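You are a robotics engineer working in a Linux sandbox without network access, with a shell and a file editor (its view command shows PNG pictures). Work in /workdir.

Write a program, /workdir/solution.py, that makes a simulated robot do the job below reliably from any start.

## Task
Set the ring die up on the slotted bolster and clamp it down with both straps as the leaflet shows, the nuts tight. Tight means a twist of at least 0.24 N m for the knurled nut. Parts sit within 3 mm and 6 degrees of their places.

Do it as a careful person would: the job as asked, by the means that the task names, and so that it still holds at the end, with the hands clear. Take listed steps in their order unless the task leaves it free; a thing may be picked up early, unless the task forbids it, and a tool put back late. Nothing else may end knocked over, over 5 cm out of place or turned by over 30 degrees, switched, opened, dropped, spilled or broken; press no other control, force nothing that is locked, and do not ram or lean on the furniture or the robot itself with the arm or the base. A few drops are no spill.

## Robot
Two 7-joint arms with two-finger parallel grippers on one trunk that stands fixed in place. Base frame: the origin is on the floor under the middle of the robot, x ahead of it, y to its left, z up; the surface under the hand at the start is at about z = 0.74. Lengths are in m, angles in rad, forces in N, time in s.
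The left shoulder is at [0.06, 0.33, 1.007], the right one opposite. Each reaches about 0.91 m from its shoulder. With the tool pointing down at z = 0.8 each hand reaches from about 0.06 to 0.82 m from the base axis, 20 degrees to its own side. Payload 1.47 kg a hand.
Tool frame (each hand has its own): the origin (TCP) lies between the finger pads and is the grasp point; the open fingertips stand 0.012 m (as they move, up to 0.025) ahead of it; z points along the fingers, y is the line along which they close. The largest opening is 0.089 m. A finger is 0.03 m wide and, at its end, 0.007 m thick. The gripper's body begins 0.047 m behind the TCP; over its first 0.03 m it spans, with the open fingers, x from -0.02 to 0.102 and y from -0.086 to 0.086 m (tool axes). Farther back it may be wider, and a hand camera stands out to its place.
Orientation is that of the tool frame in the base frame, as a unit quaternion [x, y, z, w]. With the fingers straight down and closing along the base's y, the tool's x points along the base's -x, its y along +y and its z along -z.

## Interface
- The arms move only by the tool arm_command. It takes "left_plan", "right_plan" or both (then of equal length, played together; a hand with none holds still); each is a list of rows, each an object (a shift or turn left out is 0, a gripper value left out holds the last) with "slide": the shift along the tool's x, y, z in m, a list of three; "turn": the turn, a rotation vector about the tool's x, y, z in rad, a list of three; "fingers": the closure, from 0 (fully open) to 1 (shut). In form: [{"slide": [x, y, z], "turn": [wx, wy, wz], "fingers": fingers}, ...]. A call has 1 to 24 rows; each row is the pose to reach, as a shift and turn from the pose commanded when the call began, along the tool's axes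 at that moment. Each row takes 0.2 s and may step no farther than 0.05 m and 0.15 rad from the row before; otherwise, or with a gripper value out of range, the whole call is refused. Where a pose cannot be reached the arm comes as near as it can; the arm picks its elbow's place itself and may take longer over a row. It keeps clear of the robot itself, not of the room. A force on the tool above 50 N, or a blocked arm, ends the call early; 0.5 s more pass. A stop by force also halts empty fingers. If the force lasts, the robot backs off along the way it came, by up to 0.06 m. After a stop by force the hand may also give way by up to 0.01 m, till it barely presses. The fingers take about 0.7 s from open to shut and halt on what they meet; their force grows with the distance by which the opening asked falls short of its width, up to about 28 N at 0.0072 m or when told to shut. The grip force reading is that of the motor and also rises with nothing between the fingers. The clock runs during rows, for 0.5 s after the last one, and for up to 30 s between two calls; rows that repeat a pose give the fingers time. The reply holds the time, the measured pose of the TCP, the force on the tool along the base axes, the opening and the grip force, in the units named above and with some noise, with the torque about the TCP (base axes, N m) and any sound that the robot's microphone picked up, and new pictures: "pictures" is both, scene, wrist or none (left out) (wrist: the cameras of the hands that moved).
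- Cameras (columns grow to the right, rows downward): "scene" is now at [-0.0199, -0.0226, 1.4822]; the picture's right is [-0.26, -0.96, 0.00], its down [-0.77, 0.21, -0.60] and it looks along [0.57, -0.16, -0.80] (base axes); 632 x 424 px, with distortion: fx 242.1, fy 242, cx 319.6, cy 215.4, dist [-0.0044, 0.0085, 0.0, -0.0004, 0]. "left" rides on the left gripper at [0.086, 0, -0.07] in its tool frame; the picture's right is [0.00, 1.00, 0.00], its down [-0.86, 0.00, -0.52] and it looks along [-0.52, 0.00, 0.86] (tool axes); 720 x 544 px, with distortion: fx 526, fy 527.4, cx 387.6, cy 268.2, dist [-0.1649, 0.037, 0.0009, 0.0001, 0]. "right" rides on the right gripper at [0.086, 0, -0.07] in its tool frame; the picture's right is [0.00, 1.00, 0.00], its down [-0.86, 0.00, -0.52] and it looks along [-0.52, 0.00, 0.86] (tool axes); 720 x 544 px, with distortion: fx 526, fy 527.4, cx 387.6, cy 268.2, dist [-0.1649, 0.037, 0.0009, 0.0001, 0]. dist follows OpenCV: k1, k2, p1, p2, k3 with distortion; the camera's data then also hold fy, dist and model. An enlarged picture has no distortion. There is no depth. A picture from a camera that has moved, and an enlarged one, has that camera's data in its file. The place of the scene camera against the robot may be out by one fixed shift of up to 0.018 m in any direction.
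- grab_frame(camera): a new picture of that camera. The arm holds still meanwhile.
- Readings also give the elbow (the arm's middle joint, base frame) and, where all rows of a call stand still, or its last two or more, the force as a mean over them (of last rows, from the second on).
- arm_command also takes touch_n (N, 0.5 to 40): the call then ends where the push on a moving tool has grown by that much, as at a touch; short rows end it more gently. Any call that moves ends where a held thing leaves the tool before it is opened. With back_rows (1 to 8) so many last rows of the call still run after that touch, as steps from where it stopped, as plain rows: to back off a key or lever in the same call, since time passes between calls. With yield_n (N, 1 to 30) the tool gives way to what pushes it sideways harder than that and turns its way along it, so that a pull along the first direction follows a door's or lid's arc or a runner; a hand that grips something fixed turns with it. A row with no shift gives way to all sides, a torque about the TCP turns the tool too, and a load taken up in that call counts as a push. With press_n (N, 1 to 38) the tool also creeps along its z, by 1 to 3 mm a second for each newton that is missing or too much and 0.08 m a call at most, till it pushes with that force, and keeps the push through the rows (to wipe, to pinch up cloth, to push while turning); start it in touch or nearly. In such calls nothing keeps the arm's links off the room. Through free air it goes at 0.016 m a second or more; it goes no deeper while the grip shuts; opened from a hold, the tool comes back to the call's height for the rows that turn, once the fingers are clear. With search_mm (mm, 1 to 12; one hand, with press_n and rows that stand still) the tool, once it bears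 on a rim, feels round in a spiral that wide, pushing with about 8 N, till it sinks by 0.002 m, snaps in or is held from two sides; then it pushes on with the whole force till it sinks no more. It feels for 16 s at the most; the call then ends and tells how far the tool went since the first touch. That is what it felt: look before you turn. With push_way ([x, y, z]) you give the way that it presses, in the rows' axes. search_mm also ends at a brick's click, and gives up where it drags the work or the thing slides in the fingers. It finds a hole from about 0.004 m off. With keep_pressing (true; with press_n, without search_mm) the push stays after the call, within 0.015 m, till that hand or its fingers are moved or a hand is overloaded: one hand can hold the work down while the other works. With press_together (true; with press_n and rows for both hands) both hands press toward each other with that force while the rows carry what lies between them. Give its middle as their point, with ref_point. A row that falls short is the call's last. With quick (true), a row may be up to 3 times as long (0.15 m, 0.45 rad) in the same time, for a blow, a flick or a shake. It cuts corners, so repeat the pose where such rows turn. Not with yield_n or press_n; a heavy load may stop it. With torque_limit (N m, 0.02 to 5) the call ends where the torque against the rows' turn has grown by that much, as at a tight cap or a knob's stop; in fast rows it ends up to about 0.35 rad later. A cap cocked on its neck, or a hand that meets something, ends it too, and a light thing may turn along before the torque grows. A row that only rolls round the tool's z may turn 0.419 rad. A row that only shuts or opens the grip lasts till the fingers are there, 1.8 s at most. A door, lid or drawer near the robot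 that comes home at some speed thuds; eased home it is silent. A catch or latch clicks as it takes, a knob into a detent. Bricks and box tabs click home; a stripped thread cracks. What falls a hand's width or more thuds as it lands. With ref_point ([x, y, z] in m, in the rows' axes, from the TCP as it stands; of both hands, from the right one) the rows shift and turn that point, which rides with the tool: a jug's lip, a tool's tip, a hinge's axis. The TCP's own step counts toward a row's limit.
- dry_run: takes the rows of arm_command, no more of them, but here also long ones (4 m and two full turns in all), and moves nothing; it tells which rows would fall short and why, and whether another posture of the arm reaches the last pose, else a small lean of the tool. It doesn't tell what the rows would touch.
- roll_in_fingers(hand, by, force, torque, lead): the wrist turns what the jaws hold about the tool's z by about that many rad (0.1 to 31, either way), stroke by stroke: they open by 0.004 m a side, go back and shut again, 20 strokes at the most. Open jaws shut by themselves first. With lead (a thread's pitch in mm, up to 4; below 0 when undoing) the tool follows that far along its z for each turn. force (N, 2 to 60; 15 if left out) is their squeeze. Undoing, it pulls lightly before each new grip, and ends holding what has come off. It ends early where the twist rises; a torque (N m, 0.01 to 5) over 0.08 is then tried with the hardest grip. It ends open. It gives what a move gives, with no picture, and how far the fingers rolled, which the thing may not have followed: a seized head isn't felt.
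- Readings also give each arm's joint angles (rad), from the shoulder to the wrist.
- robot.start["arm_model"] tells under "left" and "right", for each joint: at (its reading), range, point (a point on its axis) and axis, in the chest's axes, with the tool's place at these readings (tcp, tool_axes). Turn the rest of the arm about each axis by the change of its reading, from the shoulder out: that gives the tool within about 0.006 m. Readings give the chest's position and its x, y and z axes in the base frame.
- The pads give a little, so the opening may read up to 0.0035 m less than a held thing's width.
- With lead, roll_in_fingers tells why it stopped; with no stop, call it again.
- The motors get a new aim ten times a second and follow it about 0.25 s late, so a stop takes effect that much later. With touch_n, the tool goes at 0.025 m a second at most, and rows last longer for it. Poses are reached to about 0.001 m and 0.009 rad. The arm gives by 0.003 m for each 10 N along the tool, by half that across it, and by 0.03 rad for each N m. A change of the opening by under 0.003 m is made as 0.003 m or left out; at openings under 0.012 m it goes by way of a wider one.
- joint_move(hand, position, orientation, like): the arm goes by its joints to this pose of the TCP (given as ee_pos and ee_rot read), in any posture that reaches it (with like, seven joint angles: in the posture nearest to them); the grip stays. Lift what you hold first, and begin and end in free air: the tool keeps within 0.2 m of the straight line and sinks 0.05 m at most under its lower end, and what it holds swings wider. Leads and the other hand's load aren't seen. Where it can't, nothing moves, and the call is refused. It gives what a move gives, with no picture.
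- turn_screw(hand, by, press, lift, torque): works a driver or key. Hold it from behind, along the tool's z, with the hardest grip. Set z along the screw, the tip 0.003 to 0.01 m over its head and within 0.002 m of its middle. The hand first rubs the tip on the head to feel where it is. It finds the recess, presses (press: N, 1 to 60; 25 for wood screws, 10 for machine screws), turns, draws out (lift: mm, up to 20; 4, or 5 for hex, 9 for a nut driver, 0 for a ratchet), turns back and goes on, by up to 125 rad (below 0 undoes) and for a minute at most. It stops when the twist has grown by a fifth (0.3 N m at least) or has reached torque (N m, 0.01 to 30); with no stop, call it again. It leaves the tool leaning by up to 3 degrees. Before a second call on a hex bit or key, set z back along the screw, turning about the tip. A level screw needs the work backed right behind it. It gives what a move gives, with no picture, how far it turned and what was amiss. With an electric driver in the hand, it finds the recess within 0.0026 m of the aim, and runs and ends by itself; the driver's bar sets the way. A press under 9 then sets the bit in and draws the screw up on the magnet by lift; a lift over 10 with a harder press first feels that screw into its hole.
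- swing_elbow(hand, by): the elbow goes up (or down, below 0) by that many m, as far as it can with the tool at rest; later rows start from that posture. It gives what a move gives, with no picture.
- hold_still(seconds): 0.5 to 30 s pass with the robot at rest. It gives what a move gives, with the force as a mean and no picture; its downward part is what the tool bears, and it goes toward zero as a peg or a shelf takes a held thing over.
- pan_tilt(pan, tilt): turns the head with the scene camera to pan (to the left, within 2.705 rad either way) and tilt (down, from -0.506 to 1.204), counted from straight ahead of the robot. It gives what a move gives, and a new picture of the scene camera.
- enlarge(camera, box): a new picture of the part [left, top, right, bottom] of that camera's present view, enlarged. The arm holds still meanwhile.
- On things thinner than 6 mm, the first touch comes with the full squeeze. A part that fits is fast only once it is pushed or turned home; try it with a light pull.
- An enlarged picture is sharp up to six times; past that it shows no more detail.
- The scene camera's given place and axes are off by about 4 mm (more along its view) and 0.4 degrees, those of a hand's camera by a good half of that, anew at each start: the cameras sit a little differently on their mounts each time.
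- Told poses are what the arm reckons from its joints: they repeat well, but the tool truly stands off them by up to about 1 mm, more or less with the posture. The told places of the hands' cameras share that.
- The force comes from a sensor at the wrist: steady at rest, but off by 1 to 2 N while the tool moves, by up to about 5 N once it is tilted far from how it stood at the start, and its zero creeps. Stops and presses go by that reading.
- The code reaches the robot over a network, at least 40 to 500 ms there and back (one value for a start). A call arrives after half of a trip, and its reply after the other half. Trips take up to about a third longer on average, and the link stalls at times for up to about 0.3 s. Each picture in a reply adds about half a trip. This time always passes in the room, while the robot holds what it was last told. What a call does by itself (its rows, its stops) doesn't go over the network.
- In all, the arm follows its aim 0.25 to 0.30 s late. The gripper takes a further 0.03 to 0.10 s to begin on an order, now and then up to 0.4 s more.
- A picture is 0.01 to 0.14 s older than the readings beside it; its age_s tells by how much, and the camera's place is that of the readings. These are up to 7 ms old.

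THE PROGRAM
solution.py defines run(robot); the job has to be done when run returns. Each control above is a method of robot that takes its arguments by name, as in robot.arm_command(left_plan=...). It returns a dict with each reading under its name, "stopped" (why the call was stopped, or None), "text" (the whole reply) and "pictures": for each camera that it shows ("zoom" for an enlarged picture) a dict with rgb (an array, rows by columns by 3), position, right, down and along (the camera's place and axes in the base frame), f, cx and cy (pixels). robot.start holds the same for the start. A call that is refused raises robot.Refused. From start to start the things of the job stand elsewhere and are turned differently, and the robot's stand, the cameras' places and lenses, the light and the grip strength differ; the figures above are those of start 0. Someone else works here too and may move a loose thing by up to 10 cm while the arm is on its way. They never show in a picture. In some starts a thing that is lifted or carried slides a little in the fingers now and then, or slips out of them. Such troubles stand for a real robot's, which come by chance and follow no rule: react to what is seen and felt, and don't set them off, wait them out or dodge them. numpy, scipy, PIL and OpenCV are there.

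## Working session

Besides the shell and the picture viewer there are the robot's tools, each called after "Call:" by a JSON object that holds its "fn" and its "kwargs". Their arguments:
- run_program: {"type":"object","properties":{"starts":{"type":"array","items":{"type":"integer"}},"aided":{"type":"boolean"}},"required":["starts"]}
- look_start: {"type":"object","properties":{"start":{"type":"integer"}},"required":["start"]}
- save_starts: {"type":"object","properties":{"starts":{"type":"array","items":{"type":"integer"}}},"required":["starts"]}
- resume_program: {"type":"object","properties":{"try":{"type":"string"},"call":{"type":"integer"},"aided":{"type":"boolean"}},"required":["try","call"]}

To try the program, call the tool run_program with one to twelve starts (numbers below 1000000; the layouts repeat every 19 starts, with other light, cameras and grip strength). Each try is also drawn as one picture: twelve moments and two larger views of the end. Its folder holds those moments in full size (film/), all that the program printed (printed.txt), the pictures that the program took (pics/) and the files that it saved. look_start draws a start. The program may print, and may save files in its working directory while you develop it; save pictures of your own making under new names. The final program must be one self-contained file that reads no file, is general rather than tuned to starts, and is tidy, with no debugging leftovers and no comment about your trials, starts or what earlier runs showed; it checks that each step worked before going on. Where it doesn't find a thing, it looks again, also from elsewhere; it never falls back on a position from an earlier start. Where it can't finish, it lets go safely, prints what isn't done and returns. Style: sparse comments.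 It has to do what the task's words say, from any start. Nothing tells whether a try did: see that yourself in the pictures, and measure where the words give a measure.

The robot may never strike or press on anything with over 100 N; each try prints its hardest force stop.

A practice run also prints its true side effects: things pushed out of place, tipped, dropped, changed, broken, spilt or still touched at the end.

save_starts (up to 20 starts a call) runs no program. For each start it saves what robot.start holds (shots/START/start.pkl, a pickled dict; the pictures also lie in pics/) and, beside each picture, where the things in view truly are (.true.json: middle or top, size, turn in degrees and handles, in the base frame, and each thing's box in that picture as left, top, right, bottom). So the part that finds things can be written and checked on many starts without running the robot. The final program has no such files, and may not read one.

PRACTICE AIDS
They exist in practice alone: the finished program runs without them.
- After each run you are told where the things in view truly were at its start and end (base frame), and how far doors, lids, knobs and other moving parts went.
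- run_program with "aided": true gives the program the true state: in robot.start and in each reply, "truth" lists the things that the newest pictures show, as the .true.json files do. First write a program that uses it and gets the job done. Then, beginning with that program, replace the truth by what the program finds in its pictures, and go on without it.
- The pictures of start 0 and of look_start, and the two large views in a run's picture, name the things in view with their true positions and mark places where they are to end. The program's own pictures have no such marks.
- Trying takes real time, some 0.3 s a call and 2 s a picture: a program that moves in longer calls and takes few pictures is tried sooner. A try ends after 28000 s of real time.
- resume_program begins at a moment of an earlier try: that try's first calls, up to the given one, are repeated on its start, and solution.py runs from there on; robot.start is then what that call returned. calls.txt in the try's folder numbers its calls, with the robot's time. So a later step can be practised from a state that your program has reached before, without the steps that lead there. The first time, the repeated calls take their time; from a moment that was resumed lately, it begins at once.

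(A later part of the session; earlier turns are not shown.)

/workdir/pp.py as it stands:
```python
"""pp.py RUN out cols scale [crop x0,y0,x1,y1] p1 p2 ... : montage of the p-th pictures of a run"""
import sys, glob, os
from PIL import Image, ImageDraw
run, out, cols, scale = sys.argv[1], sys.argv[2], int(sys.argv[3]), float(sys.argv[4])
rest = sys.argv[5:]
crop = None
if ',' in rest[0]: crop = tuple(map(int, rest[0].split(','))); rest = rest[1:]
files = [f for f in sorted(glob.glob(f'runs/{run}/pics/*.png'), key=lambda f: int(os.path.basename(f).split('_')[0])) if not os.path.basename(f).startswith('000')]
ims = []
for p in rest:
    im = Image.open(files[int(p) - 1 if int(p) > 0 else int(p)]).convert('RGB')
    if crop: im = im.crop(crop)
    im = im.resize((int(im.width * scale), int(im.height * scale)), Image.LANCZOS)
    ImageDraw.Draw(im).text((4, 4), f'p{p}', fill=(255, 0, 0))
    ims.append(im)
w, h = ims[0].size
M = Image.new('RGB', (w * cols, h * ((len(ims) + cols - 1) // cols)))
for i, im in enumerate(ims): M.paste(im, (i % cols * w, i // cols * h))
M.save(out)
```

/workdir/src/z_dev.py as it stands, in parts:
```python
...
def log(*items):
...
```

```bash
cd /workdir; cat > lg.sh <<'E'
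#!/bin/bash
# lg.sh RUN : the interesting lines of a log
grep -v -E "^[0-9]+ p[0-9]+ (see| in hand| stroke| guide| slid| again|cal)" runs/$1/log.txt | grep -v -E " down \[[^]]*\] \[0. 0.\]" | grep -v -E "grip .*lean \[ ?-?0\. +-?0\. +-?0\. ?\]" | sed -e 's/the right arm //; s/  */ /g' | cut -c1-${2:-110}
E
chmod +x lg.sh; echo S0; ./lg.sh 023_start0 | head -24; echo S3; ./lg.sh 023_start3 | head -34; echo S17; ./lg.sh 023_start17 | head -34
```

```text
S0
27 p8 DROP bolt 6 9
27 p8 TROUBLE the held thing left the tool
27 p8 lost bolt [ 505.3 -260.8 810.3]
31 p9 found bolt [ 579. -338.9 749. ] [-3.6 -9.3 -0.9] 0.53
31 p9 relay bolt right 6.00
37 p10 grip bolt room 6.00 gap 9.60 lean [ 0. -5.6 0. ] 1.87
42 p11 put down [ 0.3 -0.2 0.4] lean [ 0. 10.8 -0. ] -0.91
60 p16 sits bolt [-0.2 0.3 0. ] [0. 0. 0.1] 0.90
60 p16 relay bolt right 6.00
61 p16 TROUBLE fell short
63 p16 TROUBLE fell short
65 p16 TROUBLE fell short
67 p16 TROUBLE fell short
67 p16 relay bolt right 6.00
68 p16 TROUBLE fell short
68 p16 relay bolt right 6.00
69 p16 TROUBLE fell short
69 p16 relay bolt right 6.00
70 p16 TROUBLE fell short
72 p16 TROUBLE fell short
73 p16 TROUBLE fell short
74 p16 TROUBLE fell short
75 p16 TROUBLE fell short
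76 p16 TROUBLE fell short
S3
27 p8 DROP bolt 2 9
27 p8 TROUBLE the held thing left the tool
27 p8 lost bolt [ 608.1 -372.3 777.3]
31 p9 found bolt [ 595.2 -374. 748.9] [-9.7 2.1 -0.9] 0.57
31 p9 relay bolt right 6.00
40 p11 put down [ 0.3 0.1 -0.1] lean [ 0. -0. 0.] 0.13
43 p12 relay bolt right 6.00
54 p15 put down [ 0.1 0. -0. ] lean [ 0. 0. -0.] 0.15
57 p16 relay bolt right 6.00
69 p19 put down [ 0. 0. -0.2] lean [ 0. -0. 0.] 0.15
72 p20 relay bolt right 6.00
83 p23 put down [ 0.6 -0.1 -0.1] lean [ 0.1 -0. 0. ] 0.16
86 p24 relay bolt right 6.00
97 p27 put down [ 0.3 -0.1 -0.5] lean [-0. 0. 0.] 0.17
100 p28 TROUBLE the bolt cannot be taken
102 p28 relay bolt right 6.00
113 p31 put down [0.3 0.4 0.2] lean [ 0.1 -0. 0. ] 0.18
116 p32 relay bolt right 6.00
127 p35 put down [ 0. -0.4 -0. ] lean [-0. 0. 0.] 0.19
130 p36 relay bolt right 6.00
141 p39 put down [ 0.4 0.4 -0.3] lean [-0. 0. 0.] 0.20
144 p40 relay bolt right 6.00
155 p43 put down [ 0.1 -0.4 -0.1] lean [-0. 0. 0.] 0.21
158 p44 relay bolt right 6.00
169 p47 put down [ 0.3 -0. -0.1] lean [-0. -0. 0.] 0.21
172 p48 TROUBLE the bolt cannot be taken
174 p48 relay bolt right 6.00
185 p51 put down [0.1 0.3 0. ] lean [ 0. 0.1 -0. ] 0.22
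188 p52 relay bolt right 6.00
197 p54 put down [ 0.5 -0. -0.2] lean [ 0. -0. 0.] 0.23
200 p55 relay bolt right 6.00
209 p57 put down [ 0.3 0.1 -0.1] lean [ 0. 0. -0.] 0.23
212 p58 relay bolt right 6.00
223 p61 put down [ 0.8 -0.3 0.1] lean [-0. -0. -0.] 0.24
S17
27 p8 DROP bolt 13 14
27 p8 TROUBLE the held thing left the tool
27 p8 lost bolt [ 436.9 -178.7 825.5]
33 p10 tracked bolt [ 443.3 -226.7 805. ] [-0. -0. 10.] 0.59
33 p10 relay bolt right 6.00
43 p12 put down [-0.1 0. -1.4] lean [ 0. -0.1 0. ] 0.14
67 p17 sits bolt [-0.6 0.2 0. ] [ 0. 0. -0.7] 0.79
74 p19 DROP bolt 8 14
74 p19 TROUBLE the held thing left the tool
74 p19 lost bolt [ 381.6 -112.3 812.4]
100 p29 tracked bolt [ 417.8 -170.7 764.3] [ 6.6 -6.7 3.4] 0.53
100 p29 relay bolt right -0.88
100 p29 relay holder right 6.00
104 p30 TROUBLE the fingers met something at the holder
106 p30 relay bolt right -0.70
106 p30 relay holder right 6.00
108 p31 lost holder [ 322.6 -207.2 741.5]
108 p31 found holder [ 304.8 -128.6 750.5] [ 0. 0. 10.] 0.92
108 p31 TROUBLE the holder is not where it was
110 p31 relay bolt right -0.70
110 p31 relay holder right 6.00
119 p33 put down [-0.3 0.3 0. ] lean [-0. -0. -0.] 0.82
122 p34 relay bolt right -1.12
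122 p34 relay holder right 6.00
131 p36 put down [ 0.2 -0.2 0.5] lean [ 0. 0. -0.] 0.73
134 p37 relay bolt right -1.12
134 p37 TROUBLE the bolt cannot be taken
136 p37 relay bolt right -1.12
136 p37 TROUBLE the bolt cannot be taken
138 p37 relay bolt right -1.12
138 p37 TROUBLE the bolt cannot be taken
138 p37 relay bolt right -1.12
138 p37 TROUBLE the bolt cannot be taken
138 p37 relay bolt right -1.12
```

```bash
cd /workdir; echo S1; ./lg.sh 023_start1 | grep -v sits; echo S6; ./lg.sh 023_start6 | grep -v "sits [bhw]"; echo S16; ./lg.sh 023_start16 | grep -v sits | head -90
```

```text
S1
27 p8 DROP bolt 4 13
27 p8 TROUBLE the held thing left the tool
27 p8 lost bolt [ 501.1 -446.5 785.3]
31 p9 found bolt [ 443.5 -414.7 748.8] [-9.3 3.4 -0.9] 0.67
31 p9 relay bolt right 6.00
40 p11 put down [ 0.4 0.1 -0.1] lean [-0. 0. 0.] 0.13
43 p12 relay bolt left 6.00
49 p13 TROUBLE the left arm fell short
52 p13 relay bolt left 6.00
59 p14 grip bolt room 6.00 gap 9.70 lean [-0. -5.6 -0. ] 2.12
62 p15 lost washer [334.1 -74.6 740.4]
62 p15 lost washer [ 369.1 -220.1 740.4]
62 p15 found washer [323.8 -79.5 744.4] [ 0. 0. 10.] 0.81
62 p15 found washer [ 364. -230.4 744.4] [ 0. 0. 10.] 0.71
64 p16 lost washer [323.8 -79.5 740.4]
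64 p16 found washer [323.2 -85.4 744.4] [ 0. 0. 10.] 0.77
68 p17 put down [ 0.2 -0.6 0.4] lean [-0. 11.3 0. ] 0.80
71 p18 lost bolt [498.2 59.2 740.4]
71 p18 found bolt [496.3 53.3 776.4] [ 0. 0. 10.] 0.79
80 p21 lost washer [ 364. -230.4 740.4]
80 p21 found washer [ 369.4 -220.6 744.4] [ 0. 0. 10.] 0.90
89 p23 lost bolt [496.3 53.3 740.4]
89 p23 found bolt [497.3 61.1 776.4] [ 0. 0. 10.] 0.83
89 p23 TROUBLE the bolt is not where it was
98 p25 DROP bolt 4 10
98 p25 TROUBLE the held thing left the tool
98 p25 lost bolt [495.7 -50.8 801.3]
102 p26 lost washer [323.2 -85.4 740.4]
102 p26 found washer [330.4 -75. 744.4] [ 0. 0. 10.] 0.88
104 p27 found bolt [455.5 12.4 748.8] [-6. 7.9 -0.9] 0.54
104 p27 relay bolt right 6.00
113 p30 grip bolt room 6.00 gap 9.70 lean [ 0. -5.6 -0. ] -1.50
117 p31 put down [ 0.7 0.9 -0.2] lean [ 0. 11.2 -0. ] -0.65
155 p42 DROP die 3 11
155 p42 TROUBLE the held thing left the tool
155 p42 lost die [ 491.2 -335.3 788.5]
159 p43 found die [ 533.1 -369.5 755.4] [-9.5 3.1 0. ] 0.71
159 p43 relay die right 5.76
164 p44 grip die room 5.48 gap 29.30 lean [-0. 10. 0.] 0.23
168 p45 put down [-0.1 0.4 0.7] lean [-0. -5.4 -0. ] 0.27
181 p49 wring [ 0.3 0.1 -1.8] [ 0.2 0.3 -0.5]
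182 p49 wring [-0.2 0.7 -3.6] [ 0. -0.2 -1.5]
188 p51 lost strap [ 597.7 -330.2 740.4]
193 p52 DROP heel 3 13
193 p52 TROUBLE the held thing left the tool
193 p52 lost heel [ 518.3 -440.8 788. ]
197 p53 found strap [ 609.5 -331.7 746.4] [ 0. 0. 10.] 0.95
197 p53 found heel [ 509.7 -501.9 750.9] [ 0. 0. 10.] 0.83
218 p59 DROP heel 6 15
218 p59 TROUBLE the held thing left the tool
218 p59 lost heel [ 473.3 -182.6 796.1]
222 p60 found heel [ 440. -176.5 750.9] [ 0. 0. 10.] 0.76
270 p74 DROP washer 6 10
270 p74 TROUBLE the held thing left the tool
270 p74 lost washer [ 487.2 -258. 823.2]
276 p76 tracked washer [ 493.7 -267.2 772.2] [-0.1 0.3 10. ] 0.92
276 p76 relay washer right 2.24
287 p79 put down [-0.4 -0.2 0.2] lean [ 0. 0.1 -0. ] -1.39
325 p91 DROP nut 5 11
325 p91 TROUBLE the held thing left the tool
325 p91 lost nut [ 597.1 -262.3 811.8]
329 p92 found nut [ 619.5 -257.9 749.4] [ 0. 0. 10.] 0.84
388 p98 DROP nut 3 12
388 p98 TROUBLE the held thing left the tool
388 p98 lost nut [ 607.2 -240.6 793.2]
392 p99 found nut [ 619.2 -257.3 749.4] [ 0. 0. 10.] 0.86
451 p106 DONE
455 p106 real time 1686.72 cpu 45.39
S6
27 p8 DROP bolt 7 15
27 p8 TROUBLE the held thing left the tool
27 p8 lost bolt [ 492.2 -158.3 814.8]
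31 p9 found bolt [491.5 -67.8 748.6] [-0. 10. -0.9] 0.59
31 p9 relay bolt right 3.14
36 p10 grip bolt room 3.96 gap 9.50 lean [ 0. -5.6 0. ] -0.98
40 p11 put down [ 0.3 0.1 -0. ] lean [-0. 11.2 0. ] -0.99
65 p18 DROP bolt 2 10
65 p18 TROUBLE the held thing left the tool
65 p18 lost bolt [505.6 -43.8 770.5]
69 p19 found bolt [441.9 24.9 748.6] [-7.2 6.9 -0.9] 0.55
69 p19 relay bolt right 6.00
74 p20 grip bolt room 6.00 gap 9.50 lean [ 0. -5.6 -0. ] -1.56
79 p21 put down [ 0.7 0.1 -0.1] lean [ 0. 11.1 -0. ] -0.28
117 p32 DROP die 2 15
117 p32 TROUBLE the held thing left the tool
117 p32 lost die [ 584.2 -436.6 784.7]
121 p33 found die [ 584.8 -434.8 754.2] [ 0. 0. 10.] 0.67
131 p36 wring [ 0.6 -0.2 -1.6] [-0.8 -0.6 0.4]
132 p36 wring [ 0.5 0.1 -3.3] [-0.1 0.2 -1.6]
136 p37 sits die [-0. 0.5 0. ] [0. 0. 0.] 0.76
149 p41 relay heel left 6.00
162 p44 put down [-0.2 -0.4 0.3] lean [-0. 0. 0.] -2.35
174 p47 DROP heel 2 17
174 p47 TROUBLE the held thing left the tool
174 p47 lost heel [622.8 5.7 782.4]
178 p48 found heel [637.4 -3.8 750.7] [ 0. 0. 10.] 0.71
189 p51 down [-0. -0.7 -0.1] [-0.4 -0.3] [-0.4 -0.1 -0.1] 36.00
206 p56 sits strap [-1.1 0.6 0. ] [0. 0. 0.1] 0.80
220 p60 sits strap [0. 0.1 0. ] [ 0. 0. -0.] 0.78
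240 p66 DROP washer 3 19
240 p66 TROUBLE the held thing left the tool
240 p66 lost washer [ 519.2 -469.1 787.6]
244 p67 found washer [ 540. -485.6 744.2] [ 0. 0. 10.] 0.81
264 p73 DROP nut 6 14
264 p73 TROUBLE the held thing left the tool
264 p73 lost nut [ 490. -394.8 805.5]
268 p74 found nut [ 484. -401.3 749.2] [ 0. 0. 10.] 0.81
316 p78 sits nut [-0.2 -1.1 0. ] [0. 0. 0.] 0.83
368 p82 sits nut [0. 0.5 0. ] [0. 0. 0.] 0.85
375 p85 sits die [ 1.9 2.1 -0.3] [ 3.3 -4.4 0. ] 0.72
375 p85 sits strap [-0.4 -0.2 -0.1] [ 1.6 -0.8 0. ] 0.79
375 p85 sits strap [-0.2 0.1 -0. ] [ 1.9 -0.4 0.5] 0.82
375 p85 sits nut [ 0.1 -0.9 -0.2] [-0. -1. -0.] 0.78
375 p85 sits nut [ 0.1 0. -0.1] [-1. 0.3 -0. ] 0.80
375 p85 DONE BUT SHIFTED
377 p85 real time 1359.18 cpu 32.70
S16
27 p8 DROP bolt 4 9
27 p8 TROUBLE the held thing left the tool
27 p8 lost bolt [ 423.3 -190.4 807.9]
31 p9 found bolt [ 361.6 -182.3 748.1] [-9.9 -1.4 -0.9] 0.74
31 p9 relay bolt left 6.00
42 p11 grip bolt room 6.00 gap 9.60 lean [ 0. -5.6 -0. ] 1.95
47 p12 put down [-0. -0.8 1.9] lean [ 0. 11.3 -0. ] 0.75
88 p23 TROUBLE stopped in row 5 (right hand): the held thing left the tool; the commanded pose is now the meas
88 p23 lost holder [ 347.9 -289.1 785. ]
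92 p24 found holder [ 341.5 -290.2 748.7] [ 0. 0. 10.] 0.91
100 p27 TROUBLE the holder is not held as it should be
105 p28 put down [ 0.2 -0.2 7. ] lean [-0. -0. -0.] -1.28
128 p35 DROP die 2 14
128 p35 TROUBLE the held thing left the tool
128 p35 lost die [316.6 49.3 770.1]
132 p36 found die [309.6 22.8 754.7] [-1.3 9.9 0. ] 0.52
132 p36 relay die right 6.00
137 p37 grip die room 6.00 gap 30.00 lean [ 0. -5.6 0. ] -0.72
141 p38 put down [0.4 0.9 1. ] lean [-0. 10.1 0. ] -0.48
154 p42 wring [ 0.1 0.1 -1.4] [-0.6 -0.5 2.8]
155 p42 wring [ 0.3 -0.2 -3.6] [ 0.3 -0.2 -1.1]
166 p45 DROP heel 9 16
166 p45 TROUBLE the held thing left the tool
166 p45 lost heel [ 538.4 -156.4 815.5]
170 p46 found heel [ 633.4 -120.8 750.2] [ 0. 0. 10.] 0.51
183 p50 relay heel right 2.70
188 p51 grip heel room 1.79 gap 24.00 lean [ 0. 2. -0.] 0.94
192 p52 put down [ 0.8 0.2 -0.2] lean [ 0. 2. -0.] 0.93
202 p55 TROUBLE stopped in row 6 (right hand): the held thing left the tool; the commanded pose is now the mea
202 p55 lost heel [ 595. -219.4 787.6]
206 p56 found heel [ 627.9 -227.8 757.7] [9.5 3.2 0. ] 0.63
206 p56 relay heel right 6.00
212 p57 grip heel room 6.00 gap 24.00 lean [ 0. 2. -0.] -0.17
216 p58 put down [ 1. -0. 0.2] lean [ 0. 2. -0.] -0.07
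219 p59 relay heel right 6.00
228 p61 put down [ 0.5 -0.1 0. ] lean [-0. -0. -0.] -0.07
231 p62 relay heel right 6.00
240 p64 put down [0.3 0.1 0. ] lean [ 0. 0. -0.] -0.07
243 p65 relay heel right 6.00
252 p67 put down [0.2 0.1 0. ] lean [-0. -0. -0.] -0.09
255 p68 relay heel right 6.00
264 p70 put down [0.3 0.2 0.3] lean [-0. -0. -0.] -0.11
267 p71 TROUBLE the heel cannot be taken
269 p71 relay heel right 6.00
278 p73 put down [ 0.5 -0.1 -0.2] lean [-0. -0. -0.] -0.12
281 p74 relay heel right 6.00
290 p76 put down [ 0.2 -0.3 -0.2] lean [-0. -0. -0.] -0.12
293 p77 relay heel right 6.00
302 p79 put down [ 0.6 -0.2 3.6] lean [-0. 0. 0.] -0.13
305 p80 relay heel right 6.00
314 p82 put down [ 0.5 0.2 -0.1] lean [-0. -0. -0.] -0.13
317 p83 relay heel right 6.00
326 p85 put down [-0. 0.3 -0.1] lean [-0. -0. -0.] -0.15
329 p86 TROUBLE the heel cannot be taken
331 p86 relay heel right 6.00
340 p88 put down [-0.1 -0.5 -0.2] lean [-0. -0. -0.] -0.15
343 p89 relay heel right 6.00
352 p91 put down [ 0.5 -0.1 -0.1] lean [-0. -0. -0.] -0.16
355 p92 relay heel right 6.00
364 p94 put down [ 0.2 -0.2 0.1] lean [ 0. -0. 0.] -0.18
367 p95 relay heel right 6.00
376 p97 put down [0.3 0.1 0.1] lean [ 0. -0. 0.] -0.18
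379 p98 relay heel right 6.00
388 p100 put down [ 0.6 0.3 -0. ] lean [ 0. -0. 0.] -0.18
391 p101 TROUBLE the heel cannot be taken
393 p101 relay heel right 6.00
402 p103 put down [ 0.4 -0.4 0.2] lean [ 0. -0. 0.] -0.19
405 p104 relay heel right 6.00
414 p106 put down [ 0.8 0.3 -0.1] lean [ 0. -0. 0.] -0.21
417 p107 relay heel right 6.00
426 p109 put down [ 0.7 0.2 -0.1] lean [ 0. 0. -0.] -0.22
429 p110 relay heel right 6.00
438 p112 put down [0.2 0.4 0. ] lean [ 0. 0. -0.] -0.23
441 p113 relay heel right 6.00
450 p115 put down [ 0.5 0.1 -0.1] lean [ 0. -0. 0.] -0.23
453 p116 TROUBLE the heel cannot be taken
455 p116 relay heel right 6.00
461 p117 TROUBLE stopped in row 4 (right hand): the held thing left the tool; the commanded pose is now the me
461 p117 lost heel [ 550.1 -323.4 779.7]
465 p118 found heel [ 570.7 -314.5 757.7] [-9.4 -3.4 0. ] 0.70
465 p118 relay heel right 6.00
470 p119 grip heel room 6.00 gap 24.00 lean [-0. 11. 0.] -0.30
474 p120 put down [ 0.3 -0.4 0.1] lean [-0. -5.1 -0. ] -0.23
497 p127 DROP strap 2 13
497 p127 TROUBLE the held thing left the tool
497 p127 lost strap [425.3 118.1 784.3]
501 p128 found strap [425.1 116.7 745.7] [ 0. 0. 10.] 0.79
522 p134 DROP strap 3 12
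522 p134 TROUBLE the held thing left the tool
522 p134 lost strap [ 582.2 -133.3 789.5]
```

```bash
cd /workdir; sed -n '59,66p' runs/023_start0/trace.txt | cut -c1-200; grep -E "^(3[5-9]|4[0-3]) " runs/023_start3/log.txt | cut -c1-120; python3 pp.py 023_start17 dbg/a.png 2 0.8 21 22 29 30
```

```text
59 p15 t=151 arm_command right {} pos=[ 599.  -232.9  888.5] rot=[ 0.7    0.714 -0.002 -0.001] F=[0.2, 0.1, -0.1] M=[-0.02, 0.03, -0.01] gap=19.5 grip=0.0  []
60 p16 t=152 arm_command right {'pictures': 'wrist'} pos=[ 599.  -232.9  888.1] rot=[ 0.7    0.714 -0.002 -0.001] F=[0.2, 0.1, -0.1] M=[-0.01, 0.02, -0.01] gap=19.5 grip=0.0  []
61 p16 t=154 arm_command right {} pos=[ 605.2 -188.8  886.2] rot=[ 0.707  0.707  0.012 -0.012] F=[0.6, 0.3, 0.0] M=[-0.03, 0.09, 0.01] gap=22.4 grip=0.0  []
62 p16 t=155 arm_command right {} pos=[ 605.3 -188.9  886.3] rot=[ 0.707  0.707  0.012 -0.012] F=[0.2, 0.2, -0.2] M=[-0.02, 0.02, 0.0] gap=34.6 grip=0.1  []
63 p16 t=156 arm_command right {} pos=[ 604.2 -191.2  912.2] rot=[ 0.709  0.705  0.02  -0.008] F=[0.1, 0.1, 0.3] M=[-0.02, 0.02, -0.01] gap=34.6 grip=0.1  []
64 p16 t=157 arm_command right {} pos=[ 604.2 -191.1  912.3] rot=[ 0.708  0.706  0.02  -0.008] F=[0.1, 0.1, 0.0] M=[-0.01, 0.03, -0.01] gap=46.4 grip=0.0  []
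65 p16 t=158 arm_command right {} pos=[ 600.4 -191.5  936.7] rot=[ 0.706  0.708  0.025 -0.005] F=[0.1, 0.4, 0.1] M=[-0.07, 0.0, -0.02] gap=46.4 grip=0.0  []
66 p16 t=159 arm_command right {} pos=[ 600.5 -190.8  936.1] rot=[ 0.706  0.707  0.025 -0.004] F=[0.2, 0.4, -0.1] M=[-0.05, 0.02, -0.01] gap=58.2 grip=0.0  []
36 p10 grip bolt room 6.00 gap 9.60 lean [0. 0. 0.] 0.19
40 p11 put down [ 0.3  0.1 -0.1] lean [ 0. -0.  0.] 0.13
43 p12 see bolt [ 1.3 -0.2  0. ] [-9.5  2.8 -1.1] 0.75
43 p12 relay bolt right 6.00
```

View /workdir/dbg/a.png

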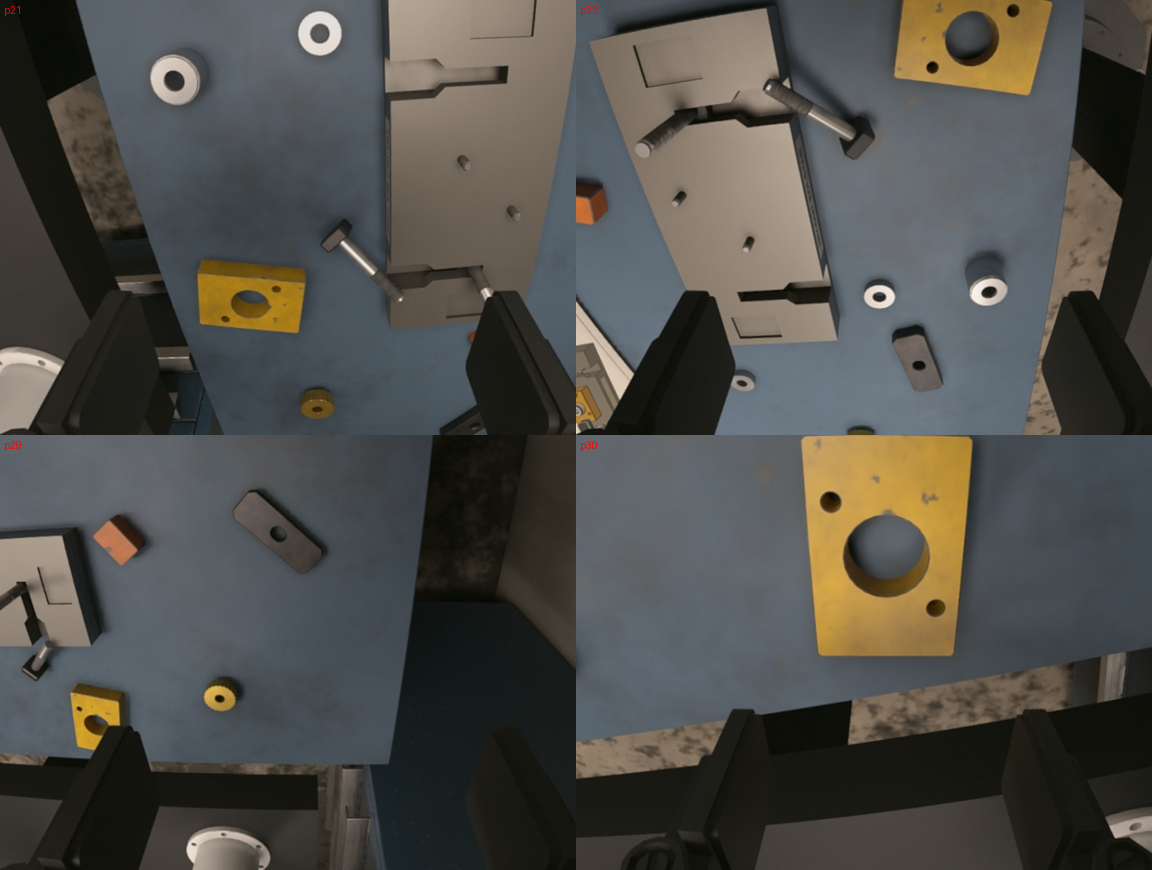

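```bash
cd /workdir; ls; wc -l src/*.py; cat build.sh
```

```text
__pycache__
build.sh
dbg
devcam.py
devlib.py
dropall.py
lg.sh
mont.py
pics
pp.py
runs
shots
solution.py
src
src_v1
start0
survey_dev.py
  225 src/a_geom.py
  211 src/b_cam.py
  334 src/c_bench.py
  186 src/d_arm.py
  568 src/e_job.py
   89 src/z_dev.py
 1613 total
#!/bin/bash
# build.sh [final] | build.sh resume RUN CALL [experiment.py]
cd /workdir
if [ "$1" = final ]; then cat src/[a-y]*.py | grep -v '#dev$' > solution.py
else
  cat src/*.py > solution.py
  if [ "$1" = resume ]; then echo "_RESUME = '/workdir/runs/$2/state_$3.pkl'" >> solution.py; [ -n "$4" ] && cat $4 >> solution.py; fi
  if [ "$1" = exp ]; then cat $2 >> solution.py; fi
fi
python3 -m py_compile solution.py && wc -l solution.py
```

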